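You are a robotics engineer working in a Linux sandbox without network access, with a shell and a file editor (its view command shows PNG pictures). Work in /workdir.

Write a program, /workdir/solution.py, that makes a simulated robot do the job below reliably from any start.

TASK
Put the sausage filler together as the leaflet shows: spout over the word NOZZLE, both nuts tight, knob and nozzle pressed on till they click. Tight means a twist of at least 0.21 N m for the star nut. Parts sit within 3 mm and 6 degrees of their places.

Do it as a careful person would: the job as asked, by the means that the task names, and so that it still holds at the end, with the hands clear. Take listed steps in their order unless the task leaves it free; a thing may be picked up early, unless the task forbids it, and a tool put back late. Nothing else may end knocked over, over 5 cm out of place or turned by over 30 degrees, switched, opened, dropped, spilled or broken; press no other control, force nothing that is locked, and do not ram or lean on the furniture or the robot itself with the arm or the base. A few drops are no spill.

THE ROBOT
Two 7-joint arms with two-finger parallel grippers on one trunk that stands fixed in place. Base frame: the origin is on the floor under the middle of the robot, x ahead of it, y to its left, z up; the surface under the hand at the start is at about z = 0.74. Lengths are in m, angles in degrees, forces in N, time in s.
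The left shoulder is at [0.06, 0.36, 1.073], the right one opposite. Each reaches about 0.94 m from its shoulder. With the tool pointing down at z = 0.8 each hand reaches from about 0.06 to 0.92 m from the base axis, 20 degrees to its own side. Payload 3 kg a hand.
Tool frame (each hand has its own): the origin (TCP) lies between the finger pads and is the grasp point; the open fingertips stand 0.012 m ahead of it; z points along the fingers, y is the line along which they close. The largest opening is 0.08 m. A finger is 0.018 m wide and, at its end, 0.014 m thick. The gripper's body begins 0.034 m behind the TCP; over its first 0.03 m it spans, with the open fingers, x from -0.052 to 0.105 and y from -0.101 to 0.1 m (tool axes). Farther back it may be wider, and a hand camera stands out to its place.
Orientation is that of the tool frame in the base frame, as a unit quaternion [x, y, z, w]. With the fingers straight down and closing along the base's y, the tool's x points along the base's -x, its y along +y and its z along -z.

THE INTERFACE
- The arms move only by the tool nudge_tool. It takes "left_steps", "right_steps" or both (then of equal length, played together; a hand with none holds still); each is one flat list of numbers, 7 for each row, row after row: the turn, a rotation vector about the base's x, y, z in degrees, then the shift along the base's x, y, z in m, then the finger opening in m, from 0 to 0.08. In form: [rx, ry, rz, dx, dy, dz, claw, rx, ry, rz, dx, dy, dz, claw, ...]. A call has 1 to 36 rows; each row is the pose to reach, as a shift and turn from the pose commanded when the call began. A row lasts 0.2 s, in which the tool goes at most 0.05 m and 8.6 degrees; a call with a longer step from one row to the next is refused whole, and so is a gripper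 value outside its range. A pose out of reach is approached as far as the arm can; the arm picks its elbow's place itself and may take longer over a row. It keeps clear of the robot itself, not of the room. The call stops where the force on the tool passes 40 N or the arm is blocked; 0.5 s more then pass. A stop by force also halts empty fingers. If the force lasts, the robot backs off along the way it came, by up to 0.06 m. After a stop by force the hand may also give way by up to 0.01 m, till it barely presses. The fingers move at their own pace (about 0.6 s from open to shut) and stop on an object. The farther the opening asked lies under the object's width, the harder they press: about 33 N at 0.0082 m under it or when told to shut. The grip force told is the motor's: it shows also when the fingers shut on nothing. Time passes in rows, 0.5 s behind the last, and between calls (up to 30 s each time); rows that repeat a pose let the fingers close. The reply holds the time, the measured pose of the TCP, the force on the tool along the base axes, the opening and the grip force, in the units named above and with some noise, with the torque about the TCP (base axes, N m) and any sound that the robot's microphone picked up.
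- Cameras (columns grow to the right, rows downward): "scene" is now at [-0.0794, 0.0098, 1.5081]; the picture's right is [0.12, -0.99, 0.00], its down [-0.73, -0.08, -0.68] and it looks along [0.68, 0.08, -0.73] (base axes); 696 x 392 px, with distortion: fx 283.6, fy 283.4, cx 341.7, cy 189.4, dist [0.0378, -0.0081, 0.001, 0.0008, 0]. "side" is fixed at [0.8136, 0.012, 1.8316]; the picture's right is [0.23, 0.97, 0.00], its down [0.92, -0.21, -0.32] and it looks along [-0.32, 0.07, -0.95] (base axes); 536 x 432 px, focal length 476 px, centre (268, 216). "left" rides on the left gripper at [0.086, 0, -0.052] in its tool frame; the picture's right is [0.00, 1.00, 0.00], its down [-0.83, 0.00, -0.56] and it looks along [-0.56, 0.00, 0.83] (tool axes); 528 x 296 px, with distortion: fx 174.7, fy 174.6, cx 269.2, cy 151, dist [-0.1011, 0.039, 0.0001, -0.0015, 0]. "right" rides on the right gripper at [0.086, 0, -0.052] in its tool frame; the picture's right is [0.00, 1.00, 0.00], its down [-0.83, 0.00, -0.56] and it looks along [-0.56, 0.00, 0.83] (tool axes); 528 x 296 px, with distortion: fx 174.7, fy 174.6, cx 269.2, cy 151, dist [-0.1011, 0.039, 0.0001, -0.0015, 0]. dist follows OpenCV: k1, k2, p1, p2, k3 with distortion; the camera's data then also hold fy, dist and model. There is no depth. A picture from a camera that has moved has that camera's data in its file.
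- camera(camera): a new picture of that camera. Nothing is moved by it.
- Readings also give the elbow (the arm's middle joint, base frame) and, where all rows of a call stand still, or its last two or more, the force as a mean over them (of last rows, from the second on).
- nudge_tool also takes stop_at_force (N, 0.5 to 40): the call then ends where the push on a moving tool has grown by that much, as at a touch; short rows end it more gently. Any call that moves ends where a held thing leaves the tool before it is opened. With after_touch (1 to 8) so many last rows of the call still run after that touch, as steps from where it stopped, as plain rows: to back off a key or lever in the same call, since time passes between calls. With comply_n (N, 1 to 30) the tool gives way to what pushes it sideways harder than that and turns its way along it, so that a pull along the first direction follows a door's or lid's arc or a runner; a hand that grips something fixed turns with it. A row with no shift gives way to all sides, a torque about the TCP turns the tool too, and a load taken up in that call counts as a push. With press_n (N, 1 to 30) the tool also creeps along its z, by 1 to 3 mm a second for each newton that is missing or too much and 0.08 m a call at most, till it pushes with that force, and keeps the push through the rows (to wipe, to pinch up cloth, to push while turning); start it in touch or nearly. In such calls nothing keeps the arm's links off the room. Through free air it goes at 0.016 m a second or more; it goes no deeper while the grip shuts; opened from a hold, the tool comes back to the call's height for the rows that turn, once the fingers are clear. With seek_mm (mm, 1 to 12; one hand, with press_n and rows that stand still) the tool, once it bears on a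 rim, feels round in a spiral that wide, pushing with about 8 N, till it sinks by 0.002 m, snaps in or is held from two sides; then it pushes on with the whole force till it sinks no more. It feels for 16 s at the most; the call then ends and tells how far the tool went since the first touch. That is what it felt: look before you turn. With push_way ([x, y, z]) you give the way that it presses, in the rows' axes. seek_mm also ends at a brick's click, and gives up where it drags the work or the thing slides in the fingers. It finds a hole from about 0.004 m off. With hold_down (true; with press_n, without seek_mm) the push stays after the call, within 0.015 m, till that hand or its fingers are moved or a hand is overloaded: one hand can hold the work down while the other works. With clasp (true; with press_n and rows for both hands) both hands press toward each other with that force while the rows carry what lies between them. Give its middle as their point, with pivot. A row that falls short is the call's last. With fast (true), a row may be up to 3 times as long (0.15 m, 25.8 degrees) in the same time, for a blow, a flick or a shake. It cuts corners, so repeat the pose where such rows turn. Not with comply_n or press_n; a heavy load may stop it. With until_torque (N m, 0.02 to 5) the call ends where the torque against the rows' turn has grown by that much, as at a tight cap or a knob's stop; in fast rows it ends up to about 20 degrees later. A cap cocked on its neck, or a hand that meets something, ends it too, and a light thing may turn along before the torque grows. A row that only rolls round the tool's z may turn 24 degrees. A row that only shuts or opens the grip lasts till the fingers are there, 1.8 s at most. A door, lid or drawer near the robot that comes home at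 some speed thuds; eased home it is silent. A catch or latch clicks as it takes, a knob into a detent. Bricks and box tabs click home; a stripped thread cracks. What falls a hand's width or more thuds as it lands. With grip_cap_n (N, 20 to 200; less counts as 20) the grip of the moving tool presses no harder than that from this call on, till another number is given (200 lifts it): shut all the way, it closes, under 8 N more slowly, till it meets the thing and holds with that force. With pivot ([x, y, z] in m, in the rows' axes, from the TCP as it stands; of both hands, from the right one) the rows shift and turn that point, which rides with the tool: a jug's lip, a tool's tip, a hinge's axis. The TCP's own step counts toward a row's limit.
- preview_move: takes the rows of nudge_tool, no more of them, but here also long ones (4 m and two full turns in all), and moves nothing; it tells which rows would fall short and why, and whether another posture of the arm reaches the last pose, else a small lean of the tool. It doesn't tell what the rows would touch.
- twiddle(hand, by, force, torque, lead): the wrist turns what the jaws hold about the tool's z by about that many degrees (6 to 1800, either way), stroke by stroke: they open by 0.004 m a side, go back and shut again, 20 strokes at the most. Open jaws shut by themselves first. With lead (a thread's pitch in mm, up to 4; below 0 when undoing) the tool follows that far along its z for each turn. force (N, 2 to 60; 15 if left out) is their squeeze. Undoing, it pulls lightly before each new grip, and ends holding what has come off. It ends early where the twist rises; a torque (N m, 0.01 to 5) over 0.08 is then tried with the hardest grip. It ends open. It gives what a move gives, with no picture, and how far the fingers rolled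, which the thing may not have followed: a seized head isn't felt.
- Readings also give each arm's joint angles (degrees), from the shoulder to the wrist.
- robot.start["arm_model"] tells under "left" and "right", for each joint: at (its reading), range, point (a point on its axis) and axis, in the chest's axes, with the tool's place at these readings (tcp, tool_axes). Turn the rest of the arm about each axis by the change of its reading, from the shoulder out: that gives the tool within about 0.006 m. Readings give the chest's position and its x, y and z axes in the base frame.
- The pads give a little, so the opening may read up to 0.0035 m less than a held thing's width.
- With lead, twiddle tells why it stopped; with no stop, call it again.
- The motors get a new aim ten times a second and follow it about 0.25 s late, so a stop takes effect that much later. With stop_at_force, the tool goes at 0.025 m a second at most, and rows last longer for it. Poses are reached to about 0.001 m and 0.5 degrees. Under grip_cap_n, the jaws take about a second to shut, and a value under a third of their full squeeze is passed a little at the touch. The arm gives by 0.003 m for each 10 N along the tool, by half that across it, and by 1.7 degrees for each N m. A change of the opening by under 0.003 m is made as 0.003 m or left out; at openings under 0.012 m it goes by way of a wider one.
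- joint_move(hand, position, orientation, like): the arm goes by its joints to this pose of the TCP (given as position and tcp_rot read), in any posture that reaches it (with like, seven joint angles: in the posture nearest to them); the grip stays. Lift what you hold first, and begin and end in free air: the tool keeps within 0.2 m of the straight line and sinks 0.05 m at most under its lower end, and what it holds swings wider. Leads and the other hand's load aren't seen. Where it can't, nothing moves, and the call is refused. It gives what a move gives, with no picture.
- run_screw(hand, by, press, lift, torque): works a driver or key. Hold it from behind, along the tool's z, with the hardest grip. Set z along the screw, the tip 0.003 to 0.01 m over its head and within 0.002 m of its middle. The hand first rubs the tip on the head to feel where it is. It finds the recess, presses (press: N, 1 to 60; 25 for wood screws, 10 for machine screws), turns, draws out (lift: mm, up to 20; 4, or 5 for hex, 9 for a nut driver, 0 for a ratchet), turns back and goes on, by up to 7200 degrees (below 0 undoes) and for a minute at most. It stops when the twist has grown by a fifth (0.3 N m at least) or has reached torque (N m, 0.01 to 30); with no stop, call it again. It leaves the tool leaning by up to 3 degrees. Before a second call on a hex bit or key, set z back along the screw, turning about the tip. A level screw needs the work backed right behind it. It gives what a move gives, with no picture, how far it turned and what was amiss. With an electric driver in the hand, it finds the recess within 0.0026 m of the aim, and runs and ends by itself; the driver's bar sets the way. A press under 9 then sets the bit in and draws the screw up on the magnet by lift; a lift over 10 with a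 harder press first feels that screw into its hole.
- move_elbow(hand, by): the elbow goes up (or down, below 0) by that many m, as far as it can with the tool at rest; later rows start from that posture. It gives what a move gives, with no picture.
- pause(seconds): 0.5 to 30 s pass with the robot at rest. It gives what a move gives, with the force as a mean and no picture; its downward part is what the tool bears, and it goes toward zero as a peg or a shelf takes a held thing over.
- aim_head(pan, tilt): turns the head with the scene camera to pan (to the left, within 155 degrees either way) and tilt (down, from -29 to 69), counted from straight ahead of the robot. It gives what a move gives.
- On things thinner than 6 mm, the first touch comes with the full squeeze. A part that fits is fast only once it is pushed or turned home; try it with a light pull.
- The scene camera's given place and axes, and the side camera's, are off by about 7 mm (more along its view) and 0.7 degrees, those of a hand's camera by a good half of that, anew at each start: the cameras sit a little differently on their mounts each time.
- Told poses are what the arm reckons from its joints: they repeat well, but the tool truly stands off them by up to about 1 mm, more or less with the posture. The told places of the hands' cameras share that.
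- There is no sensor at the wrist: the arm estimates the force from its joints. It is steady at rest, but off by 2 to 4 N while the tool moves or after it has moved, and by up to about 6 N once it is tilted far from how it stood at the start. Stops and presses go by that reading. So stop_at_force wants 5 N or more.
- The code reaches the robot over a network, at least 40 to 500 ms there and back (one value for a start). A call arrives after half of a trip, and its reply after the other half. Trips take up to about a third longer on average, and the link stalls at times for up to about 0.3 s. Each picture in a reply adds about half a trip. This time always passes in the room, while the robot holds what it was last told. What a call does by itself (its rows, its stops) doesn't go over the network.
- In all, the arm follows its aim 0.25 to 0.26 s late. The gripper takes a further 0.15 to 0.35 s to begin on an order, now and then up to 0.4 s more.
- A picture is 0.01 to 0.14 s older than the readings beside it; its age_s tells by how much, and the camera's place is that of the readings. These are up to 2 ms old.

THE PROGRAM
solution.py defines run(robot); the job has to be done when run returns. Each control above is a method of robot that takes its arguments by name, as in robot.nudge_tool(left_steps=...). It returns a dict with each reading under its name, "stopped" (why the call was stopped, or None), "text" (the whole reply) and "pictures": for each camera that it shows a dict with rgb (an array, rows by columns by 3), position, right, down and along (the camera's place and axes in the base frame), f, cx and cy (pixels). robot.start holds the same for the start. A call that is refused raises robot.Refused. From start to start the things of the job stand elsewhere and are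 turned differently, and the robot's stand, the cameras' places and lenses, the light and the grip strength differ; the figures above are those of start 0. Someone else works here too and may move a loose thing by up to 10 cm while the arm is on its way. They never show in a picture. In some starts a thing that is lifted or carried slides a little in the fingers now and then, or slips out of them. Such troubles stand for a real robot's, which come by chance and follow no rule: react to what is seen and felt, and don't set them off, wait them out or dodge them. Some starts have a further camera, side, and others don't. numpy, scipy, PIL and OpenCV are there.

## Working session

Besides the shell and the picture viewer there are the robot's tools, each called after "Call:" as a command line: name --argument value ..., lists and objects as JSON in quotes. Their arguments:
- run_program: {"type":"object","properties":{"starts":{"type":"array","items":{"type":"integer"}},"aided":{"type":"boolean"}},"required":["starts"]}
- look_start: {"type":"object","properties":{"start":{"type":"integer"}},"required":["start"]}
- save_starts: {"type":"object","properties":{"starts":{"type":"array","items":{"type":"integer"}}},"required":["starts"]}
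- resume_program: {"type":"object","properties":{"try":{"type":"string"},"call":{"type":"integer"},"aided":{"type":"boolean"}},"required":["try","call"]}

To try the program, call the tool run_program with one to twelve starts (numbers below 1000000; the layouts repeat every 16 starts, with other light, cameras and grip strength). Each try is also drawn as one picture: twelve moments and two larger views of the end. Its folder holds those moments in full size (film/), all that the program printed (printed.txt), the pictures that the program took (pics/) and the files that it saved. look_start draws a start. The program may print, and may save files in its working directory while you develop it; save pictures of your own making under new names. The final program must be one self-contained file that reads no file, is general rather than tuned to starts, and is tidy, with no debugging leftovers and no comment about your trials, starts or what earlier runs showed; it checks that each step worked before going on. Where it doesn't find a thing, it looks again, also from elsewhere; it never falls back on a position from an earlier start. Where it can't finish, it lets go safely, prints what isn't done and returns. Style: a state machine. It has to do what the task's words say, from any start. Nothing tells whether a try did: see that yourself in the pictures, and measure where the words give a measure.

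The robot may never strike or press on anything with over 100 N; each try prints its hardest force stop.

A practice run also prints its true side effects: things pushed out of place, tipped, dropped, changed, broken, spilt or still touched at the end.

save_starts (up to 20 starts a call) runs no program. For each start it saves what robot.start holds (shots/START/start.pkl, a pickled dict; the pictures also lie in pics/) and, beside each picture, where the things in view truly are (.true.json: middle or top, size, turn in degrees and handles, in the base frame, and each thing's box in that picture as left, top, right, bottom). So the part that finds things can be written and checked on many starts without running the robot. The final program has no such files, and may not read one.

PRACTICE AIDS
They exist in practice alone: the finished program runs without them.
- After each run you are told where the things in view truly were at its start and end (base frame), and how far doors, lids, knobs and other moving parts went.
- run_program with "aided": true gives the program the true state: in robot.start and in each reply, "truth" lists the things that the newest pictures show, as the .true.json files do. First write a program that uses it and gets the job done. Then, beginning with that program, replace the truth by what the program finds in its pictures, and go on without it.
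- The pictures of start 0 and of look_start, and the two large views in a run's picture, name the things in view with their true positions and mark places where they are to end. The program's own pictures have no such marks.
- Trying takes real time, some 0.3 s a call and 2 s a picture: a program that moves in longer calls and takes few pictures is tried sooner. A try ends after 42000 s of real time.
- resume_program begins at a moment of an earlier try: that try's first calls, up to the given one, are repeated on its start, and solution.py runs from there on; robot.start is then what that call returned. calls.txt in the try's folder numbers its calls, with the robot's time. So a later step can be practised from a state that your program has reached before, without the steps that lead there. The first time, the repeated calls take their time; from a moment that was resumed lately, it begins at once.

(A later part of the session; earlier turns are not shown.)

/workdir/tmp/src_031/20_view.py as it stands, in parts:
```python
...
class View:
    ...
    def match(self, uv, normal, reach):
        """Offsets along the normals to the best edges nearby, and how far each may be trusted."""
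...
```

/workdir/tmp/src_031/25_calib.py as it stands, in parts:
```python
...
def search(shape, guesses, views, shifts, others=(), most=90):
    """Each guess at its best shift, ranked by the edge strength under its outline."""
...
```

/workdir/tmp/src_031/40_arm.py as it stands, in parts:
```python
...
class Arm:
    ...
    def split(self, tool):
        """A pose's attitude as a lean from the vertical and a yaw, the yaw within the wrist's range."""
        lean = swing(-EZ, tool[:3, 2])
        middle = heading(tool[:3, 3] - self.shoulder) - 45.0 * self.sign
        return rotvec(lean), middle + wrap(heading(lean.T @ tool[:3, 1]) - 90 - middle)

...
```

```bash
cd /workdir; grep -H PROVE runs/031_start*/log.txt | sed 's/runs.031_//; s/.log.txt//'; cat sm.py | head -40
```

```text
start28:PROVE [-0.15, -0.22, 0.1, 0.21, 0.18, 0.23, 0.24, 0.31, -0.12] [0.6, 2.4, 3.4, 4.9, 5.7, 7.2] turned -2.6
start28:PROVE [-0.14, -0.1, -0.02, 0.07, 0.12, 0.16, 0.2, 0.13, 0.07, -0.02, -0.17] [1.0, 2.4, 3.4, 4.6, 5.9, 7.4, 8.3, 9.6] turned -6.4
start30:PROVE [0.01, 0.32, 0.46, 0.46, 0.29, 0.4, 0.31, 0.39, 0.25, 0.07, -0.08] [0.5, 2.4, 3.5, 5.0, 5.9, 7.2, 8.3, 9.9] turned -1.0
start30:PROVE [0.08, 0.12, 0.5, 0.7, -0.01] [0.3, 2.2] turned -1.2
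start31:PROVE [-0.07, 0.12, 0.06, 0.22, -0.07, 0.23, 0.11, 0.13, 0.18, 0.03, -0.03] [0.6, 2.4, 3.8, 4.8, 6.1, 7.1, 8.6, 9.8] turned -0.9
start31:PROVE [-0.07, 0.21, 0.46, 0.48, 0.34, 0.4, 0.36, 0.44, 0.36, 0.1, -0.07] [0.8, 2.7, 3.5, 4.9, 6.0, 7.1, 8.8, 9.6] turned 0.6
start32:PROVE [0.08, 0.15, 0.33, 0.14, -0.1, 0.08, 0.05, -0.03, 0.01, 0.53, 0.02] [0.7, 2.5, 3.5, 4.9, 6.2, 7.3, 8.1, 9.1] turned -1.1
start32:PROVE [0.07, -0.19, 0.04, 0.18, 0.16, 0.22, 0.4, 0.17] [1.0, 2.5, 3.8, 4.9, 5.4] turned 0.7
start33:PROVE [-0.05, -0.18, 0.33, -0.04] [0.8] turned 0.3
start33:PROVE [0.09, -0.18, 0.12, -0.01, 0.02, -0.1, 0.09, 0.18, 0.49, 0.01] [0.9, 2.4, 3.7, 4.9, 5.6, 6.7, 8.4] turned -0.5
start34:PROVE [0.11, 0.24, 0.33, 0.23, 0.34, 0.33, 0.14, 0.17, 0.09, 0.14, 0.08] [0.8, 2.6, 3.6, 4.7, 6.3, 7.0, 8.7, 9.5] turned 5.3
start34:PROVE [-0.11, -0.1, 0.26, 0.22, 0.28, 0.26, 0.25, 0.26, 0.11, 0.12, -0.03] [0.9, 2.4, 3.7, 4.7, 6.0, 7.2, 8.6, 9.4] turned -1.8
start35:PROVE [0.05, 0.08, 0.24, 0.29, 0.27, 0.17, 0.22, 0.06, 0.08, 0.21, 0.03] [0.6, 2.6, 3.6, 4.9, 6.1, 7.0, 8.7, 9.6] turned -0.1
start35:PROVE [0.07, -0.11, 0.15, 0.27, 0.21, 0.1, 0.0, 0.06, 0.07, -0.11, -0.01] [0.8, 2.5, 3.6, 5.1, 5.8, 7.3, 8.4, 9.5] turned -0.3
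start36:PROVE [-0.14, -0.37, -0.1, -0.21, -0.23, -0.12, 0.25, -0.11] [1.1, 2.7, 3.4, 4.8, 5.6] turned 0.2
start36:PROVE [-0.07, -0.03, -0.08, 0.11, 0.07, -0.06, -0.01, -0.06, 0.18, 0.09, 0.12] [0.7, 2.3, 3.8, 4.9, 5.9, 7.6, 8.1, 9.8] turned -0.4
start37:PROVE [0.11, 0.13, 0.21, 0.27, 0.23, 0.2, 0.2, 0.16, 0.14, 0.21, 0.11] [0.6, 2.4, 3.8, 5.1, 5.8, 7.3, 8.2, 9.8] turned 1.2
start37:PROVE [0.04, 0.09, 0.41, 0.37, 0.46, 0.32, 0.29, 0.38, 0.35, 0.48, 0.13] [0.7, 2.3, 3.5, 5.1, 5.8, 7.6, 8.2, 9.4] turned -0.1
start38:PROVE [0.25, 0.11, 0.55, 0.83, 0.37] [0.3, 2.3] turned -0.5
start38:PROVE [0.17, -0.05, 0.25, 0.28, -0.11, 0.18, 0.08, 0.06, 0.01, 0.25, 0.15] [0.7, 2.6, 3.7, 4.6, 6.1, 7.2, 8.3, 9.4] turned -0.3
start39:PROVE [0.06, -0.04, 0.38, 0.53, 0.15] [0.5, 2.1] turned -0.6
start39:PROVE [0.22, 0.36, 0.26, 0.2, 0.35, 0.3, 0.22, 0.17, 0.17, -0.01, 0.24] [0.8, 2.4, 3.9, 4.8, 5.9, 7.4, 8.2, 9.8] turned 0.8
# sm.py RUN : one compact trace per start
import sys,glob,re
for d in sorted(glob.glob(f'/workdir/runs/{sys.argv[1]}*'),key=lambda d:int(d.split('start')[-1])):
    out=[]; 
    for l in open(d+'/log.txt'):
        m=re.match(r'== (\w+) step(\d+) ?(.*)',l)
        if m:
            s,k,r=m.groups()
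            if s=='PICK': w=r.split(); out.append(f"\n  {k}:{w[0]}/{w[1][0]}"+('' if 'True' in w[2] else '/relay')+f" {w[4]}"+('' if w[5]=='lean0' else ' '+w[5]))
            elif s not in('PLAN','AIM','INSERT','CHECK','SURVEY'): out.append(s+(':'+r if s in('SEARCH','SHOVE') else ''))
            elif s=='AIM' and out[-1].startswith(('L','AIM','seek')): out.append('AIM')
        elif l.startswith('!!'): out.append('!!'+l[11:70].strip())
        elif l.startswith('  locate'): w=re.sub(r'[\[\]]',' ',l).split(); out.append(f"L({w[2]} z{w[6]}"+(' '+w[-2] if w[1]=='head' else '')+')')
        elif l.startswith('  nut gap') and '-n' in sys.argv: w=l.split(); out.append(f'{w[2]}/{w[4]}')
        elif 'heard' in l: out.append('<'+re.search(r'heard: ([^|\n]*)',l).group(1).strip()+'>')
        elif 'seek_mm' in l: out.append('seek')
        elif 'out of reach, app' in l: out.append('oor'+l.split()[0])
        elif 'passed its limit' in l: out.append('FORCE'+l.split()[0])
        elif l.startswith('Traceback'): out.append('CRASH')
    s=' '.join(out)
    if '-v' not in sys.argv: s=s.replace('\n  ','| ')
    print(d.split('/')[-1],s)
```

```bash
cd /workdir; n=$(grep -n "PLAN step7" runs/031_start28/log.txt | head -1 | cut -d: -f1); m=$(grep -n "PLAN step8" runs/031_start28/log.txt | head -1 | cut -d: -f1); sed -n "${n},${m}p" runs/031_start28/log.txt | grep -v -E "^  (stand|base)" | cut -c1-230 | awk '/== INSERT/{p=1} p' | head -150
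```

```text
== INSERT step7 nut
#494 t996 nud l stop_at_force=10 p[546.4 185.4 967.5] F[-0.8, -0.7, -0.3] w0.03 Mz-0.14 G29.9 
#495 t997 nud l stop_at_force=10 p[545.3 185.3 967.3] F[-0.6, 0.1, -0.4] w0.03 Mz-0.11 G29.6 
#496 t999 nud l stop_at_force=7.0 p[546.1 185.7 960.9] F[0.1, 0.3, -0.6] w0.03 Mz-0.07 G30.2 stopped in row 7 (left hand): TOUCH
  left 13.1 [0.2 0.1]
#497 t1020 twi l by=360.0 lead=1.25 p[544.8 186.9 959.9] F[0.4, 0.1, 0.0] w0.0471 Mz-0.09 G0.0 fingers rolled: 360.0 | strokes: 3
#498 t1021 nud l  p[544.8 186.9 959.9] F[0.4, 0.1, 0.1] w0.043 Mz-0.08 G0.1 
#499 t1024 nud l stop_at_force=12 p[ 546.   186.4 1005.1] F[0.1, 0.0, 0.1] w0.043 Mz-0.17 G0.1 
== CHECK step7 nut
#500 camera left [134]
#502 t1031 nud l  p[ 567.4  172.7 1039.5] F[1.1, 0.2, -0.7] w0.08 Mz-0.08 G0.2 
#503 t1033 nud l  p[ 574.   168.5 1047.1] F[1.1, 0.1, -0.6] w0.08 Mz-0.02 G0.0 
#504 camera left [135]
#506 t1036 nud l  p[ 531.   193.7 1050.4] F[1.5, 0.9, -0.5] w0.08 Mz-0.03 G0.1 
#507 camera left [136]
  locate nut 0.41 off [0.3 0.6 5.9] ax[ 0.017 -0.013  1.   ] yaw45.4 3
  check SCREW 
== SCREW step7 nut
#509 t1040 nud l  p[544.8 185.7 993.5] F[0.3, 0.3, 0.5] w0.0471 Mz-0.16 G0.0 
#510 camera left [137]
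  nut gap 7.1 spin 46
#511 t1042 nud l stop_at_force=10 p[544.4 187.9 975.1] F[-0.4, 0.0, -0.9] w0.0471 Mz-0.05 G0.1 
#512 t1044 nud l stop_at_force=10 p[543.3 187.9 975.2] F[-0.3, 0.5, -0.5] w0.0471 Mz-0.07 G0.1 
#513 t1046 nud l stop_at_force=10 p[543.8 186.9 954.5] F[0.1, 1.4, 0.8] w0.0471 Mz-0.08 G0.0 
#514 t1047 nud l stop_at_force=10 p[543.9 187.2 954.9] F[-0.2, 0.0, 0.0] w0.0471 Mz-0.11 G0.1 
#515 camera left [138]
  nut gap 5.8 spin 46
#516 t1048 nud l  p[545.  186.6 953.4] F[-1.0, -0.1, 0.8] w0.0471 Mz-0.05 G0.0 
#517 t1093 twi l by=720.0 lead=1.25 p[545.  186.4 950.9] F[0.2, 0.8, -1.0] w0.0482 Mz-0.13 G0.0 fingers rolled: 720.0 | strokes: 5
#518 camera left [139]
  nut gap 3.3 spin 53
#519 t1099 nud l  p[545.  186.7 951.4] F[-0.5, 0.1, 1.1] w0.0482 Mz-0.17 G0.0 
#520 t1101 nud l  p[544.9 186.2 951.5] F[0.3, 1.0, -0.2] w0.0482 Mz-0.11 G0.1 
#521 t1141 twi l by=720.0 lead=1.25 p[545.  186.1 948.9] F[0.2, 0.7, -0.6] w0.0471 Mz-0.08 G0.0 fingers rolled: 413.0 | strokes: 5 | stopped: it turns too hard, or the strokes slip, at about 0.30 N m
#522 camera left [140]
  nut gap 0.5 spin 42
#523 t1143 nud l  p[544.8 186.2 988.8] F[-0.7, 0.3, 0.2] w0.0471 Mz-0.21 G0.0 
#525 t1149 nud l  p[546.5  75.8 991.9] F[0.2, -0.4, 0.2] w0.0471 Mz-0.18 G0.1 
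#526 t1151 nud l  p[545.   71.6 989.8] F[0.5, 1.2, -1.1] w0.0471 Mz-0.04 G0.1 
#527 t1152 nud l  p[546.   71.5 987.8] F[0.4, 0.6, -1.0] w0.0471 Mz0.02 G0.1 
#528 camera left [141]
  nut gap -3.0 spin 52
#529 t1154 nud l stop_at_force=10 p[546.9  72.9 965. ] F[0.3, 1.0, -0.2] w0.0471 Mz-0.15 G0.1 
#530 t1155 nud l stop_at_force=10 p[547.   73.  965.2] F[0.3, 0.6, 0.1] w0.0471 Mz-0.07 G0.1 
#531 t1157 nud l stop_at_force=10 p[547.   73.2 945.6] F[0.4, 0.7, 0.4] w0.0471 Mz-0.13 G0.1 
#532 t1158 nud l stop_at_force=10 p[547.1  73.7 945.8] F[0.5, 0.5, -0.5] w0.0471 Mz-0.16 G0.0 
#533 camera left [142]
  nut gap -2.7 spin 53
#534 t1160 nud l  p[545.8  73.7 945.7] F[1.0, 0.7, -0.5] w0.0471 Mz-0.12 G0.1 
#535 t1162 nud l  p[545.9  73.6 945.5] F[1.1, 0.9, -1.2] w0.03 Mz-0.07 G30.1 
#536 t1169 nud l until_torque=0.7 p[546.   74.9 945. ] F[-0.8, 2.4, -0.5] w0.0312 Mz0.09 G29.8 
#537 t1170 nud l  p[545.8  73.9 945. ] F[1.0, 0.3, -0.7] w0.0472 Mz-0.17 G0.0 
#538 camera left [143]
  nut gap -2.1 spin 39
#539 t1175 nud l  p[545.6  73.9 946.3] F[0.1, 1.8, -0.8] w0.0472 Mz-0.06 G0.0 
#540 t1177 nud l  p[545.6  73.9 946.1] F[0.1, 1.9, -0.7] w0.0312 Mz-0.01 G29.8 
#541 t1184 nud l until_torque=0.7 p[546.1  75.  946.2] F[1.9, 1.3, -0.1] w0.0309 Mz0.17 G29.7 
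#542 t1185 nud l  p[546.2  75.  946.2] F[0.3, 0.4, -0.2] w0.0469 Mz-0.13 G0.1 
#543 camera left [144]
  nut gap -1.5 spin 27
#544 t1190 nud l  p[546.3  74.5 946.7] F[-0.1, 0.7, -0.9] w0.0469 Mz-0.13 G0.1 
#545 t1191 nud l  p[547.4  76.1 947. ] F[0.4, 0.7, -1.1] w0.0469 Mz-0.03 G0.1 
#546 t1193 nud l  p[546.1  73.5 947.3] F[-1.5, -2.2, 0.0] w0.0309 Mz-0.02 G29.9 
#547 t1199 nud l until_torque=0.7 p[548.6  76.5 947.5] F[5.0, -4.2, 0.4] w0.0298 Mz0.16 G26.7 
#548 t1201 nud l  p[548.6  76.4 947.5] F[0.3, 0.3, -0.4] w0.0468 Mz-0.24 G0.0 
#549 camera left [145]
  nut gap -2.4 spin 18
#550 t1203 nud l  p[548.   77.4 986.5] F[0.6, 1.0, -0.7] w0.0468 Mz-0.08 G0.0 
#552 t1209 nud l  p[544.1 186.9 989.8] F[0.0, 0.9, -0.8] w0.0468 Mz0.0 G0.0 
#553 t1210 nud l  p[544.4 186.7 988.8] F[0.3, 0.8, -1.0] w0.0468 Mz-0.05 G0.1 
#554 camera left [146]
  nut gap 2.4 spin 45
#555 t1212 nud l stop_at_force=10 p[544.4 186.6 970.7] F[-0.4, -0.2, 0.3] w0.0468 Mz-0.04 G0.1 
#556 t1213 nud l stop_at_force=10 p[544.3 186.7 971.1] F[-0.9, 0.0, -0.1] w0.0468 Mz-0.24 G0.2 
#557 t1215 nud l stop_at_force=10 p[544.  187.5 950.5] F[0.1, 0.7, -0.1] w0.0468 Mz-0.08 G0.0 
#558 t1216 nud l stop_at_force=10 p[545.2 186.4 950.7] F[-0.3, 1.2, -0.1] w0.0468 Mz-0.12 G0.1 
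#559 camera left [147]
  nut gap 2.1 spin 45
#560 t1218 nud l  p[544.  186.7 950.8] F[-0.1, 1.3, -0.2] w0.0468 Mz-0.12 G0.0 
#561 t1219 nud l  p[544.1 186.7 950.8] F[-0.5, 0.6, 0.9] w0.0468 Mz-0.21 G0.2 
#562 t1222 nud l  p[544.8 186.4 950.9] F[-0.5, 0.1, 0.6] w0.0308 Mz-0.24 G29.4 
#563 t1225 nud l until_torque=0.7 p[545.3 186.1 951.1] F[1.4, -0.5, -0.4] w0.03 Mz-0.15 G27.1 stopped in row 9 (left hand): the torque grew by the amount asked; the commanded pose is now the measured one
#564 t1227 nud l  p[545.3 186.2 951.1] F[0.4, 0.5, -0.5] w0.0469 Mz-0.15 G0.1 
#565 camera left [148]
  nut gap 1.5 spin 15
#566 t1229 nud l  p[545.4 186.  990.7] F[-0.3, -0.8, -1.1] w0.0469 Mz-0.29 G0.1 
#568 t1232 nud l  p[ 545.1   73.  1006.5] F[-1.0, 1.5, -1.6] w0.0469 Mz-0.08 G0.0 
#569 t1234 nud l  p[545.6  74.4 985.6] F[0.3, 1.0, 0.4] w0.0469 Mz-0.18 G0.0 
#570 camera left [149]
  nut gap -1.6 spin 20
#571 t1236 nud l stop_at_force=10 p[545.   74.  966.9] F[0.0, 0.1, -0.7] w0.0469 Mz-0.02 G0.1 
#572 t1237 nud l stop_at_force=10 p[545.   74.1 966.9] F[0.0, 0.1, -0.6] w0.0469 Mz-0.02 G0.1 
#573 t1239 nud l stop_at_force=10 p[544.4  75.1 947.2] F[-0.4, 0.4, -1.0] w0.0469 Mz-0.02 G0.0 
#574 t1240 nud l stop_at_force=10 p[545.2  74.2 947.3] F[-0.6, 0.7, -1.5] w0.0469 Mz-0.1 G0.1 
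#575 camera left [150]
  nut gap -2.1 spin 21
#576 t1242 nud l  p[544.3  74.2 946.5] F[-0.4, 2.0, -1.1] w0.0469 Mz-0.07 G0.0 
#577 t1244 nud l  p[544.5  74.4 946.4] F[-0.5, 2.1, -0.8] w0.03 Mz-0.06 G30.2 
#578 t1250 nud l until_torque=0.7 p[544.8  73.7 946.7] F[2.9, -1.3, 1.0] w0.0302 Mz-0.22 G30.0 
#579 t1252 nud l  p[544.6  74.5 945.8] F[0.2, 0.4, -0.9] w0.0471 Mz-0.16 G0.1 
#580 camera left [151]
  nut gap -2.5 spin 14
#581 t1254 nud l  p[544.5  74.4 986.3] F[0.3, 0.3, 0.0] w0.0471 Mz-0.26 G0.0 
#583 t1259 nud l  p[546.3  74.3 985.4] F[-0.4, 0.4, -0.2] w0.0471 Mz-0.07 G0.0 
#584 camera left [152]
  nut gap -3.6 spin 10
#585 t1261 nud l stop_at_force=10 p[546.2  72.8 965.4] F[0.1, -0.1, -0.8] w0.0471 Mz-0.13 G0.1 
#586 t1262 nud l stop_at_force=10 p[545.8  73.2 964.6] F[-0.3, 0.8, -1.2] w0.0471 Mz-0.13 G0.0 
#587 t1264 nud l stop_at_force=10 p[545.4  73.  945.1] F[0.3, 0.1, 0.2] w0.0471 Mz-0.22 G0.0 
#588 t1265 nud l stop_at_force=10 p[545.4  72.9 945.1] F[0.3, 0.2, 0.3] w0.0471 Mz-0.21 G0.1 
#589 camera left [153]
  nut gap -2.3 spin 15
#590 t1267 nud l  p[545.1  73.9 946.2] F[0.3, 0.2, 0.0] w0.0471 Mz-0.15 G0.0 
#591 t1269 nud l  p[545.1  73.8 946.1] F[0.4, -0.6, 0.1] w0.0302 Mz-0.22 G30.2 
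#592 t1270 nud l  p[545.   73.9 946.1] F[-0.2, 0.2, -0.2] w0.03 Mz0.1 G29.7 
#593 t1272 nud l  p[545.1  73.8 946.1] F[0.2, -1.3, -0.5] w0.03 Mz0.21 G29.8 
#594 t1273 nud l  p[545.   73.9 946.1] F[0.5, -0.8, -1.1] w0.03 Mz0.18 G29.6 
#595 t1274 nud l  p[545.1  73.8 946.1] F[-3.5, 0.1, -0.6] w0.03 Mz0.23 G30.1 
#596 t1276 nud l  p[545.1  73.8 946.1] F[-0.2, -0.5, -0.7] w0.03 Mz0.24 G29.8 
#597 t1277 nud l  p[545.1  73.8 946.1] F[0.3, -1.2, -0.4] w0.03 Mz0.31 G29.9 
#598 t1279 nud l  p[545.1  73.8 946. ] F[0.3, -0.4, -0.4] w0.0471 Mz-0.12 G0.0 
#599 camera left [154]
  nut gap -2.3 spin 12
PROVE [-0.15, -0.22, 0.1, 0.21, 0.18, 0.23, 0.24, 0.31, -0.12] [0.6, 2.4, 3.4, 4.9, 5.7, 7.2] turned -2.6
#600 t1281 nud l  p[545.8  73.3 986.1] F[1.0, -0.6, -0.9] w0.0471 Mz-0.2 G0.2 
#602 t1283 nud l  p[ 545.3  186.5 1020.6] F[-0.1, 0.8, 0.4] w0.0471 Mz-0.18 G0.1 
#603 t1285 nud l  p[545.1 185.5 989.4] F[-0.6, -0.2, 0.2] w0.0471 Mz-0.11 G0.1 
#604 camera left [155]
  nut gap 2.2 spin 16
#605 t1287 nud l stop_at_force=10 p[544.5 187.  971.2] F[0.6, -0.6, -0.2] w0.0471 Mz-0.12 G0.0 
#606 t1288 nud l stop_at_force=10 p[544.5 187.1 971.3] F[0.6, 0.0, -0.7] w0.0471 Mz-0.15 G0.0 
#607 t1290 nud l stop_at_force=10 p[544.2 186.5 950.9] F[0.0, 0.1, -1.4] w0.0471 Mz-0.16 G0.1 
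#608 camera left [156]
  nut gap 1.8 spin 17
#609 t1292 nud l  p[544.3 187.  950.4] F[-0.6, 0.7, -1.6] w0.0471 Mz-0.14 G0.1 
#610 t1294 nud l  p[544.3 186.8 950.5] F[-0.2, 0.9, -1.8] w0.0302 Mz-0.1 G29.9 
#611 t1295 nud l  p[544.2 186.9 950.5] F[0.0, 0.4, -2.1] w0.03 Mz-0.02 G30.5 
#612 t1296 nud l  p[544.2 187.  950.5] F[-1.6, 0.3, -1.4] w0.03 Mz0.07 G29.7 
#613 t1298 nud l  p[544.2 187.  950.6] F[-0.3, 0.2, -1.6] w0.03 Mz0.12 G29.8 
#614 t1299 nud l  p[544.3 187.  950.6] F[-0.7, 3.3, -1.0] w0.03 Mz0.16 G30.6 
#615 t1300 nud l  p[544.4 186.9 950.6] F[-0.7, 2.9, -1.1] w0.03 Mz0.2 G30.0 
#616 t1302 nud l  p[544.5 186.9 950.6] F[-1.6, 4.0, 2.5] w0.03 Mz0.13 G29.9 
#617 t1303 nud l  p[544.5 186.9 950.5] F[-2.2, 4.1, 2.4] w0.03 Mz0.07 G30.3 
#618 t1304 nud l  p[544.6 186.9 950.5] F[-2.0, 3.8, 2.2] w0.03 Mz-0.02 G29.9 
#619 t1306 nud l  p[544.5 186.9 950.5] F[0.1, 0.6, -1.2] w0.0471 Mz-0.17 G0.0 
#620 camera left [157]
  nut gap 1.6 spin 10
PROVE [-0.14, -0.1, -0.02, 0.07, 0.12, 0.16, 0.2, 0.13, 0.07, -0.02, -0.17] [1.0, 2.4, 3.4, 4.6, 5.9, 7.4, 8.3, 9.6] turned -6.4
#621 t1308 nud l  p[544.  186.1 990.2] F[0.2, 0.4, -2.2] w0.0471 Mz-0.15 G0.1 
== PLAN step8 after call 621
```

```bash
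cd /workdir; n=$(grep -n "PLAN step6" runs/031_start28/log.txt | head -1 | cut -d: -f1); m=$(grep -n "PLAN step7" runs/031_start28/log.txt | head -1 | cut -d: -f1); sed -n "${n},${m}p" runs/031_start28/log.txt | grep -v -E "^  (stand|base)" | cut -c1-200 | awk '/== INSERT/{p=1} p' | head -60; python3 sm.py 031 -n | cut -c1-1500
```

```text
== INSERT step6 nut
#429 t737 nud r stop_at_force=10 p[544.   78.4 966.6] F[1.2, -0.7, 0.0] w0.03 Mz-0.19 G29.9 
#430 t738 nud r stop_at_force=10 p[544.   78.1 966.4] F[0.5, -0.3, 0.5] w0.03 Mz-0.2 G30.4 
#431 t740 nud r stop_at_force=7.0 p[544.5  78.3 963.5] F[0.7, -0.1, 0.8] w0.03 Mz-0.19 G30.5 stopped in row 6 (right hand): TOUCH
  left 17.0 [0.1 0.5]
#432 t745 nud r press_n=8.0 seek_mm=4 p[544.5  74.6 955. ] F[0.8, -0.1, 1.2] w0.03 Mz-0.23 G29.9 the right tool went since the first touch: [-0.0002, -0.0037, -0.0087] | stopped in row 15 (right hand)
#433 t746 nud r  p[544.5  74.6 955. ] F[0.4, 0.3, 0.8] w0.03 Mz-0.23 G29.8 
#434 camera right [118]
  load 0.50 [ 0.9  0.  23.1] ax[-0.008 -0.003 -1.   ] yaw126.2 
  left 8.5 [-0.3 -3.9]
#435 t748 nud r stop_at_force=7.0 p[544.5  74.6 955. ] F[0.6, 0.1, 0.9] w0.03 Mz-0.22 G29.7 stopped in row 5 (right hand): TOUCH
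#436 t778 twi r by=360.0 lead=1.25 p[544.6  75.1 953.7] F[0.8, 1.0, -0.9] w0.0472 Mz-0.07 G0.0 fingers rolled: 360.0 | strokes: 4
#437 t779 nud r  p[544.6  75.1 953.7] F[0.9, 0.9, -0.9] w0.0432 Mz-0.06 G0.0 
#438 t782 nud r stop_at_force=12 p[544.2  75.3 998.3] F[0.3, -0.4, -1.0] w0.0432 Mz-0.18 G0.0 
== CHECK step6 nut
#439 camera right [119]
#441 t787 nud r  p[ 620.7 -579.5 1069.8] F[-0.1, 0.1, 1.4] w0.0432 Mz-0.1 G0.2 
#443 t792 nud l  p[ 559.7   47.8 1045.4] F[0.6, 0.2, -0.3] w0.08 Mz-0.09 G0.1 
#444 camera left [120]
#446 t795 nud l  p[ 529.7   85.9 1049.5] F[0.6, -0.6, -0.3] w0.08 Mz-0.1 G0.0 
#447 camera left [121]
  locate nut 0.33 off [-0.3 -2.1  7.1] ax[-0.012  0.002  1.   ] yaw56.7 3
  check SCREW 
== SCREW step6 nut
#449 t799 nud l  p[ 544.4   73.9 1007.7] F[-0.3, -0.2, -0.5] w0.0471 Mz-0.11 G0.0 
#450 t800 nud l  p[544.1  75.  993.8] F[0.7, -0.7, -0.8] w0.0471 Mz-0.08 G0.1 
#451 camera left [122]
  nut gap 7.3 spin 55
#452 t803 nud l stop_at_force=10 p[545.5  74.4 973.4] F[0.1, -1.0, 0.0] w0.0471 Mz0.1 G0.0 
#453 t804 nud l stop_at_force=10 p[544.5  74.2 953.4] F[0.1, -0.6, 0.6] w0.0471 Mz-0.11 G0.0 
#454 t806 nud l stop_at_force=10 p[545.8  74.1 953.6] F[-0.2, -0.8, -0.1] w0.0471 Mz-0.16 G0.0 
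#455 camera left [123]
  nut gap 6.7 spin 56
#456 t807 nud l  p[545.7  74.2 953.6] F[-0.1, -0.6, -0.3] w0.0471 Mz-0.04 G0.1 
#457 t851 twi l by=720.0 lead=1.25 p[545.3  74.  950.1] F[0.2, 1.5, -0.3] w0.0472 Mz-0.1 G0.0 fingers rolled: 720.0 | strokes: 5
#458 camera left [124]
  nut gap 4.3 spin 53
#459 t857 nud l  p[545.5  73.9 951.2] F[-0.1, 0.5, -0.4] w0.0472 Mz-0.23 G0.1 
#460 t859 nud l  p[545.9  74.2 950.9] F[0.2, 0.9, -0.2] w0.0472 Mz0.0 G0.0 
#461 t903 twi l by=720.0 lead=1.25 p[545.3  74.6 948.4] F[0.5, 0.8, 0.1] w0.0472 Mz-0.11 G0.0 fingers rolled: 720.0 | strokes: 5
#462 camera left [125]
  nut gap 2.6 spin 55
#463 t909 nud l  p[546.3  72.6 948.6] F[1.5, 0.6, -1.1] w0.0472 Mz-0.13 G0.1 
#464 t910 nud l  p[547.3  73.4 949.5] F[-0.6, 1.6, 0.0] w0.0472 Mz-0.16 G0.1 
#465 t944 twi l by=576.76 lead=1.25 p[545.3  74.5 947.1] F[-0.4, 1.2, 0.5] w0.0461 Mz-0.06 G0.1 fingers rolled: 577.0 | strokes: 4
#466 camera left [126]
  nut gap -0.2 spin 52
#467 t946 nud l  p[545.5  74.1 987.7] F[0.0, 0.0, -1.1] w0.0461 Mz-0.24 G0.0 
== PLAN step7 after call 467
031_start28 SEARCH:nozzle | 0:head/l room50 <thud> !!the head slipped out of the fingers RECOVER SEARCH:head | 0:head/r room19 L(0.27 z-0. yaw0.4) PINCH | 1:ring/l room21 L(0.24 z6.7) | 2:barrel/l room50 L(0.28 z-0.4) | 3:plunger/l room50 L(0.37 z0.4) | 4:bar/r room9 L(0.16 z1.3) | 5:bush/l room48 L(0.31 z1.) | 6:nut/r room18 !!the nut slipped out of the fingers RECOVER SEARCH:nut | 6:nut/r/relay room44 lean31 SET_DOWN SEARCH:nut | 6:nut/r room50 seek L(0.33 z7.1) SCREW 7.3/55 6.7/56 4.3/53 2.6/55 -0.2/52 | 7:nut/l room28 L(0.41 z5.9) SCREW 7.1/46 5.8/46 3.3/53 0.5/42 -3.0/52 -2.7/53 -2.1/39 -1.5/27 -2.4/18 2.4/45 2.1/45 1.5/15 -1.6/20 -2.1/21 -2.5/14 -3.6/10 -2.3/15 -2.3/12 2.2/16 1.8/17 1.6/10 | 8:knob/r room18 <snap> L(0.35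 z-0.8) | 9:nozzle/r/relay room15 SET_DOWN SEARCH:nozzle | 9:nozzle/l room26 lean30 seek <snap> L(0.41 z1.6) REVIEW L(0.34 z-1.2) L(0.43 z1.9) L(0.35 z-1.) L(0.40 z0.7)
031_start29 SEARCH:barrel SEARCH:nozzle | 0:head/l room32 L(0.34 z-0.5 yaw0.2) PINCH | 1:ring/l room50 !!the ring slipped out of the fingers RECOVER SEARCH:ring | 1:ring/l room50 L(0.27 z6.9) PINCH | 2:barrel/l/relay room50 lean38 SET_DOWN !!the barrel slipped out of the fingers RECOVER <thud, thud> SEARCH:barrel SEARCH:barrel SEARCH:barrel GIVE_UP
031_start30 SEARCH:barrel SEARCH:nozzle | 0:head/l room50 L(0.34 z-0.5 yaw-0.7) PINCH | 1:ring/l room29 L(0.27 z0.6) | 2:barrel/l/relay room43 lean31 SET_DOWN SEARCH:barrel | 2:barrel/l room50 L(0.28 z-0.7) | 3:plunger/l room50 L(0.41 z-0.1) | 4:bar/r room50 L(0.29 z0.6) | 5:bush/r room31 L(0.33 z0.8) | 6:nut/r room9 seek L(0.36 z6.1) SCREW 7.9/5 7.8/6 3.4/6 2.0/7 -0.0/40 | 7:nut/l room35 L(0.38 z6.6) SCREW 7.9/31 7.1/31 4.4/28 1.8/28 -0.0/49 -0.7/40 -0.8/41 -0.4/59 2.0/49 1.0/49 -0.8/18 0.3/61 0.8/60 0.2/61 -1.7/58 0.3/59 0.4/59 0.4/58 -1.3/60 -0.3/60 -0.2/59 -0.0/56 -0.5/57 -0.3/56 | 8:knob/l room35 <snap> L(0.38 z0.1) | 9:nozzle/r room14 lean31 <snap> L(0.45 z1.1) REVIEW L(0.37 z-0.2) L(0.38 z-0.) L(0.32 z-0.4) L(0.49 z0.8)
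031_start31 SEARCH:nozzle | 0:nozzle/l/relay room12 lean15 SET_DOWN SEARCH:nozzle | 0:head/l room50 L(0.33 z-1.1 yaw-0.0) PINCH | 1:ring/l room21 L(0.30 z6.8) | 2:barrel/l/relay room50 lean20 SET_DOWN SEARCH:barrel | 2:barrel/l room50 L(0.28 z-0.5) | 3:plunger/l room50 L(0.41 z-0.4) | 4:bar/r room50 L(0.25 z-0.3) | 5:bush/l room48 L(0.37 z0.8) | 6:nut/r room19 seek L(0.36 z6.) SCREW 7.7/4 8.1/3 3.3/5 1.3/9 1.4/35 -0.5/9 | 7:nut/l/relay room31 SET_DOWN SEARCH:nut | 7:nut/l room24 L(0.42 z7.3) SCREW 8.1/71 7.8/1 3.9/71 2.0/69 0.7/25 -1.8/8 -0.9/11 -0.3/2 1.7/25 0.9/26 -0.2/60 0.2/30 0.0/25 0.6/2 -0.1/3 -0.5/0 0.5/28 -1.0/28 0.0/25 0.1/2 0.2/2 0.0/1 1.1/29 -0.6/28 0.4/29 | 8:knob/l room17 <snap> L(0.38 z0.2) | 9:nozzle/r/relay room19 SET_DOWN SEARCH:nozzle | 9:nozzle/l room38 lean30 seek <snap> L(0.46 z1.1) REVIEW L(0.37 z0.2) L(0.43 z0.1) L(0.36 z-0.3) L(0.54 z0.3)
031_start32 SEARCH:knob SEARCH:nozzle | 0:head/l room50 seek L(0.35 z-0.6 yaw1.2) PINCH | 1:ring/l room50 L(0.24 z4.5) | 2:barrel/l room50 L(0.29 z-0.7) | 3:plunger/l room50 L(0.43 z-0.3) | 4:bar/r room50 L(0.26 z-1.) | 5:bush/l room23 L(0.29 z0.9) | 6:nut/r room32 seek L(0.30 z5.6) SCREW 7.1/4 5.6/4 3.4/5 1.1/7 0.8/5 | 7:nut/r room26 L(0.34 z6.4) SCREW 6.3/55 7.0/55 4.7/54 2.8/53 0.1/46 2.6/15 1.7/15 0.7/50 0.5/26 1.2/46 0.6/46 0.4/47 0.3/27 0.4/28 0.6/9 2.2/9 1.4/9 1.3/7 0.4/46 0.7/45 0.5/46 | 8:knob/r room43 <snap> L(0.33 z0.3) | 9:nozzle/r room8 lean30 !!the nozzle slipped out of the fingers RECOVER SEARCH:nozzle | 9:nozzle/r room7 lean30 seek <snap> L(0.40 z0.2) REVIEW L(0.38 z0.8) L(0.39 z0.6) L(0.36 z-0.1) L(0.39 z-0.5)
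031_start33 SEARCH:head SEARCH:nozzle | 0:head/l room50 seek L(0.33 z-0.4 yaw2.5) PINCH | 1:ring/l room18 L(0.32 z1.) | 2:barrel/l room50 L(0.26 z0.) | 3:plunger/l room50 L(0.36 z0.1) | 4:bar/r room7 L(0.21 z1.7) | 5:bush/r room22 L(0.28 z-0.5) | 6:nut/r room23 seek L(0.43 z6.) SCREW 7.5/8 6.4/7 2.3/8 1.8/11 0.2/38 | 7:nut/r room21 L(0.33 z5.7) SCREW 6.7/40 6.8/41 4.3/41 1.8/41 0.3/52 1.2/38 0.4/37 0.2/2 -0.2/38 -0.3/27 0.3/50 0.3/50 0.4/12 0.5/11 -0.5/29 -1.3/28 -0.5/28 -0.5/13 -0.1/12 -0.3/11 -0.1/28 -0.8/28 0.1/28 0.6/10 -0.1/11 -1.1/11 | 8:knob/r room50 <snap> L(0.31 z-0.8) | 9:nozzle/r room6 lean30 seek <snap> L(0.37 z1.1) REVIEW L(0.32 z-0.1) L(0.45 z-0.2) L(0.33 z-0.3) L(0.43 z0.2)
031_start34 SEARCH:bar SEARCH:bush SEARCH:nozzle | 0:head/l room50 L(0.28 z0.1 yaw1.9) PINCH | 1:ring/l room34 L(0.26 z-0.4) | 2:barrel/l room20 L(0.20 z0.1) | 3:plunger/l room50 lean15 L(0.37 z2.2) PRESS L(0.30 z-0.5) | 4:bar/r room27 L(0.22 z-1.1) | 5:bush/r/relay room12 lean15 SET_DOWN SEARCH:bush | 5:bush/l/relay room17 lean25 SET_DOWN SEARCH:bush | 5:bush/l room50 L(0.35 z2.1) PRESS L(0.35 z1.3) | 6:nut/r room47 seek L(0.34 z5.5) SCREW 6.0/5 6.6/6 4.3/9 1.5/11 0.3/32 | 7:nut/r room17 L(0.32 z6.) SCREW 6.5/20 6.9/20 4.2/20 1.9/20 0.7/71 1.3/31 1.3/31 -0.0/68 -0.2/3 1.7/71 0.3/69 0.2/56 -0.0/41 -0.2/3 -0.1/4 0.3/3 1.1/40 1.1/39 0.1/33 0.0/3 -1.2/70 -0.8/3 -0.7/32 -0.0/33 1.0/31 | 8:knob/r room17 <snap> L(0.32 z-0.6) | 9:nozzle/r room14 lean30 <snap> L(0.36 z-0.2) REVIEW L(0.36 z-0.7) L(0.39 z-0.2) L(0.32 z-0.3) L(0.47 z-0.1)
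031_start35 SEARCH:nozzle | 0:head/l room50 L(0.30 z-0.7 yaw0.0) PINCH | 1:ring/l room50 !!the ring slipped out of the fingers RECOVER SEARCH:ring | 1:ring/r/relay room3 lean15 SET_DOWN SEARCH:ring | 1:ring/r room36 L(0.37 z0.8) PINCH | 2:barrel/l room50 L(0.27 z-0.6) | 3:plunger/l room50 lean15 L(0.42 z0.8) | 4:bar/r room50 L(0.26 z-0.6) | 5:bush/r room18 L(0.29 z0.3) | 6:nut/r room49 seek L(0.36 z6.3) SCREW 7.6/26 6.7/26 2.8/24 1.3/24 0.5/39 | 7:nut/l room24 !!the nut slipped out of the fingers RECOVER SEARCH:nut | 7:nut/r room34 L(0.36 z5.3) SCREW 6.8/42 5.4/42 3.8/44 1.1/45 1.0/34 0.5/54 1.1/39 1.0/40 0.0/5 -0.4/39 -0.2/35 -0.8/53 0.1/53 -0.9/40 -0.0/35 -1.2/35 0.1/34 -0.4/35 -1.2/35 -0.7/35 -0.0/40 -0.6/41 -1.2/40 | 8:knob/r room46 <snap> L(0.36 z-1.2) | 9:nozzle/r/relay room17 SET_DOWN !!the nozzle slipped out of the fingers RECOVER SEARCH:nozzle | 9:nozzle/r room43 lean34 !!the nozzle slipped out of the fingers RECOVER SEARCH:nozzle | 9:nozzle/l room41 lean34 <snap> L(0.34 z0.2) REVIEW L(0.42 z-0.4) L(0.41 z0.1) L(0.34 z-0.5) L(0.51 z0.4)
031_start36 SEARCH:nozzle SHOVE:nozzle SEARCH:nozzle SHOVE:nozzle SEARCH:nozzle SHOVE:nozzle SEARCH:nozzle | 0:head/l room37 L(0.32 z-1. yaw0.6) PINCH | 1:ring/l room40 L(0.33 z-0.4) | 2:barrel/l room26 L(0.27 z-1.) | 3:plunger/l room50 L(0.37 z-0.7) | 4:bar/r room33 L(0.26 z-0.3) | 5:bush/r room28 L(0.31 z0.9) | 6:nut/r room50 seek L(0.36 z6.4) SCREW 6.9/26 6.5/26 3.5/25 1.4/25 0.6/17 | 7:nut/r room19 L(0.34 z6.1) SCREW 7.0/41 6.9/42 4.8/42 1.4/43 1.7/30 1.7/44 0.8/41 -0.9/23 0.7/24 -0.6/62 -0.1/17 0.4/9 0.7/41 0.2/42 -0.1/42 0.2/12 0.1/13 0.3/10 1.1/11 -0.0/12 0.0/12 0.7/41 0.1/42 -0.9/41 | 8:knob/r room30 <snap> L(0.39 z0.1) | 9:nozzle/r/relay room6 SET_DOWN SEARCH:nozzle | 9:nozzle/l room24 lean30 seek <snap> L(0.34 z0.3) REVIEW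 L(0.41 z-0.4) L(0.41 z-0.3) L(0.35 z-0.8) L(0.53 z0.1)
031_start37 SEARCH:barrel SEARCH:bar SEARCH:nut SEARCH:nozzle | 0:head/l room50 L(0.27 z-0.1 yaw0.1) PINCH | 1:ring/l room39 L(0.22 z6.9) | 2:barrel/l room50 L(0.20 z-0.9) | 3:plunger/l room50 L(0.33 z-0.1) | 4:bar/r room50 L(0.24 z-0.7) | 5:bush/r room12 L(0.30 z0.7) | 6:nozzle/r/relay room8 SET_DOWN SEARCH:nozzle | 6:nut/r/relay room33 SET_DOWN SEARCH:nut SEARCH:nut | 6:nut/l/relay room40 !!the fingers met something on their way to the nut RECOVER SEARCH:nut | 6:nut/l/relay room41 SET_DOWN SEARCH:nut | 6:nut/r room29 L(0.37 z6.2) SCREW 6.6/63 7.5/64 3.8/65 1.1/63 1.3/59 -0.1/13 | 7:nut/r room26 L(0.35 z5.7) SCREW 6.1/6 7.0/7 3.1/5 1.1/4 -0.0/68 1.4/12 0.2/12 -0.8/52 -1.2/17 -0.6/66 0.4/70 1.5/69 -0.3/42 0.4/46 1.0/68 1.1/67 -0.6/68 -0.1/50 1.0/50 -0.1/27 0.6/26 0.3/67 -0.0/66 0.0/67 0.4/25 1.2/25 -0.4/25 0.9/67 0.7/66 0.6/67 2.0/23 1.4/23 0.2/23 | 8:knob/r room50 <snap> L(0.33 z0.7) | 9:nozzle/l room31 lean34 <snap> L(0.39 z0.3) REVIEW L(0.37 z0.1) L(0.40 z-0.2) L(0.34 z-0.) L(0.51 z0.4)
031_start38 SEARCH:barrel SEARCH:bar SEARCH:nut SEARCH:nozzle | 0:head/l room50 L(0.35 z-0.9 yaw1.1) PINCH | 1:ring/l room50 L(0.40 z0.7) | 2:barrel/l/relay room50 lean31 SET_DOWN !!the barrel slipped out of the fingers RECOVER SEARCH:barrel | 2:barrel/l/relay room39 lean31 SET_DOWN !!the barrel slipped out of the fingers RECOVER SEARCH:barrel | 2:barrel/l/relay room50 lean31 SET_DOWN SEARCH:barrel | 2:barrel/l room50 L(0.31 z-0.4) PINCH | 3:plunger/l room50 L(0.43 z-0.2) | 4:bar/r/relay room19 SET_DOWN !!the bar slipped out of the fingers RECOVER SEARCH:bar | 4:bar/l room24 SEARCH:bar | 4:bar/l room36 L(0.27 z0.4) | 5:bush/r room47 <thud> !!the bush slipped out of the fingers RECOVER SEARCH:bush | 5:bush/l room21 L(0.36 z0.8) | 6:nut/r/relay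 room50 lean31 !!the fingers met something on their way to the nut RECOVER SEARCH:nut | 6:nut/r/relay room50 lean52 SET_DOWN SEARCH:nut | 6:nut/r room50 L(0.33 z7.9) SCREW 7.8/41 7.7/42 4.1/41 1.7/41 0.5/15 | 7:nut/r/relay room19 SET_DOWN SEARCH:nut | 7:nut/l room43 seek L(0.40 z6.) SCREW 7.3/10 6.4/9 3.7/9 1.6/8 0.8/13 2.2/17 1.2/17 0.4/52 -0.3/16 -0.0/53 0.6/14 1.1/15 0.0/7 1.2/53 -0.3/53 0.4/53 0.7/53 0.5/53 0.0/52 0.4/7 0.4/8 0.5/7 | 8:knob/l room50 <snap> L(0.41 z0.3) | 9:nozzle/r/relay room10 SET_DOWN SEARCH:nozzle | 9:nozzle/l room37 lean31 <snap> L(0.47 z1.3) REVIEW L(0.37 z-0.7) L(0.44 z-0.5) L(0.36 z-0.5) L(0.48 z1.6)
031_start39 SEARCH:knob SEARCH:nozzle | 0:head/l room48 L(0.35 z-0.6 yaw2.5) PINCH | 1:ring/l room20 !!the ring slipped out of the fingers RECOVER SEARCH:ring | 1:ring/l room21 lean8 L(0.32 z-0.1) PINCH | 2:barrel/l room50 L(0.30 z-0.7) | 3:plunger/l room50 L(0.39 z0.1) | 4:bar/r room50 L(0.27 z0.4) | 5:bush/r room33 L(0.32 z1.1) | 6:nut/r room15 SEARCH:nut | 6:nut/r room41 seek L(0.32 z6.3) SCREW 7.2/5 6.7/6 3.7/5 2.3/8 -0.9/17 | 7:nut/r room47 L(0.30 z5.3) SCREW 6.3/42 5.9/42 3.3/44 1.2/55 0.0/38 0.2/18 -1.5/18 -0.7/18 0.6/38 0.3/38 -0.1/19 -0.3/9 -1.1/6 0.9/18 -0.4/18 -1.3/17 0.9/6 -0.3/5 -0.4/6 -0.3/17 -0.8/18 -1.3/17 1.2/6 -0.5/5 -0.8/6 | 8:knob/r/relay room50 SET_DOWN SEARCH:knob | 8:knob/r room34 <snap> L(0.29 z-0.3) | 9:nozzle/r room50 lean38 <snap> L(0.37 z0.2) REVIEW L(0.38 z-0.1) L(0.42 z-0.) L(0.38 z-0.4) L(0.45 z0.2)
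```

```bash
cd /workdir; cat > t45.py <<'E'
# total turn of each nut from the logs
import glob,re,sys
def wrap(a,p): return (a+p/2)%p-p/2
for d in sorted(glob.glob('/workdir/runs/03[0-9]_start*')):
    N={}; cur=None; pend=0; kind=None; ys=None
    step=0
    for l in open(d+'/log.txt'):
        m=re.match(r'== (\w+) step(\d+)',l)
        if m: step=int(m.group(2)); st=m.group(1)
        if step not in (6,7): continue
        m=re.search(r' p\[\s*([-\d.]+)\s+([-\d.]+)\s+([-\d.]+)',l)
        if m: y=float(m.group(2)); z=float(m.group(3))
        if ' twi ' in l:
            if ys is None: ys=y
            k=int(abs(y-ys)>50); n=N.setdefault(k,dict(tot=0,spin=None,seq=[],z0=z))
            by=float(re.search(r'by=([-\d.]+)',l).group(1)); ro=float(re.search(r'rolled: ([-\d.]+)',l).group(1))
            if st=='INSERT': n['tot']+=ro; n['seq'].append(f'i{ro:.0f}@{z:.1f}')
            else: pend=ro; kind='t'; stop='stopped' in l
        elif 'until_torque' in l: pend=108; kind='s'; stop='stopped' in l
        elif l.startswith('  nut gap') and ys is not None:
            k=int(abs(y-ys)>50); n=N[k]; w=l.split(); s=float(w[4])
            if n['spin'] is not None and pend:
                dlt=(n['spin']-s)
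                if kind=='t': got=pend+wrap(dlt-pend,72)
                else:
                    got=dlt%72
                    got=got-72 if got>62 else got
                n['tot']+=got; n['seq'].append(f"{kind}{got:.0f}{'!' if stop else ''}"+(f'/{pend:.0f}' if kind=='t' and abs(got-pend)>8 else ''))
            n['spin']=s; pend=0
    if N: print(d.split('/')[-1],' || '.join(f"{n['tot']:.0f}: "+' '.join(n['seq']) for n in N.values()))
E
python3 t45.py
```

```text
030_start16 2150: i360@953.9 t719 t720 t344 s7 || 2083: i360@954.1 t722 t721 t282 s-2!
030_start17 1879: i360@952.7 t721 t677 s37 s36 s36 s12! || 2164: i360@954.1 t719 t717 t362 s6
030_start19 2140: i360@953.2 t718 t723 t206 s37 s35 s60! s1 || 1893: i360@954.5 t721 t704 s29 s35 s31 s13!
030_start21 1990: i360@950.7 t721 t722 s41 s36 s38 s33 s36! s3 || 1993: i360@957.0 t723 t720 s38 s39 s37 s39 s26 s1! s10!
030_start23 2213: i360@954.1 t718 t720 t372 s35 s9! s-1! || 1931: i360@955.0 t722 t720 s37 s25 s33 s34!
030_start24 2019: i360@953.5 t718 t719 t139 s37 s31 s12! s3! || 2117: i360@954.0 t722 t719 t249 s35 s31! s1
030_start25 2126: i360@955.4 t717 t719 t277 s36 s18! s-1! || 2201: i360@955.6 t724 t721 t389 s7
030_start26 1929: i360@954.6 t720 t720 s37 s38 s37 s17! || 1958: i360@955.2 t723 t701 s37 s38 s37 s62!
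031_start28 2422: i360@953.7 t723 t718 t579 s14 s12 s9 s7 || 1546: i360@959.9 t713 t443!/413 s30!
031_start30 2255: i360@952.5 t720 t719 t399 s54! s3 || 2203: i360@961.7 t723 t720 t339 s31 s29! s1!
031_start31 2238: i360@954.2 t718 t716 t190 t242 s9! s3 || 2284: i360@960.6 t722 t722 t404 s38 s30 s5! s3
031_start32 2023: i360@953.8 t719 t718 t146 s37 s24! s19! || 2240: i360@953.8 t721 t721 t439! s-1!
031_start33 1995: i360@954.4 t719 t501 t333 s35 s36 s11! s0 || 2189: i360@953.5 t720 t720 t349 s38 s1 s1
031_start34 2091: i360@953.2 t717 t718 t267 s35 s-7! s1 || 2215: i360@961.8 t720 t720 t381 s13 s15! s6!
031_start35 2009: i360@954.8 t722 t648 t201 s35 s38 s4 s1 || 2089: i360@953.9 t718 t719 t155 t124 s13!
031_start36 2115: i360@953.6 t721 t720 t224 s34 s45 s8 s3 || 2233: i360@953.5 t720 t719 t229 t202!/227 t3!/15 s0
031_start37 2227: i360@961.3 t719 t722 t148 t190 s32 s35 s23! s-1 s-1 || 2002: i360@953.7 t722 t721 t152 s27 s-4 s23 s1 s0
031_start38 2223: i360@961.2 t721 t720 t314 s37 s36 s35 s0! || 2092: i360@953.4 t720 t721 t283 s8
031_start39 2294: i360@953.6 t721 t717 t495 s0! s1! || 1979: i360@954.6 t718 t709/720 t161 s19 s10 s3! s-1!
```

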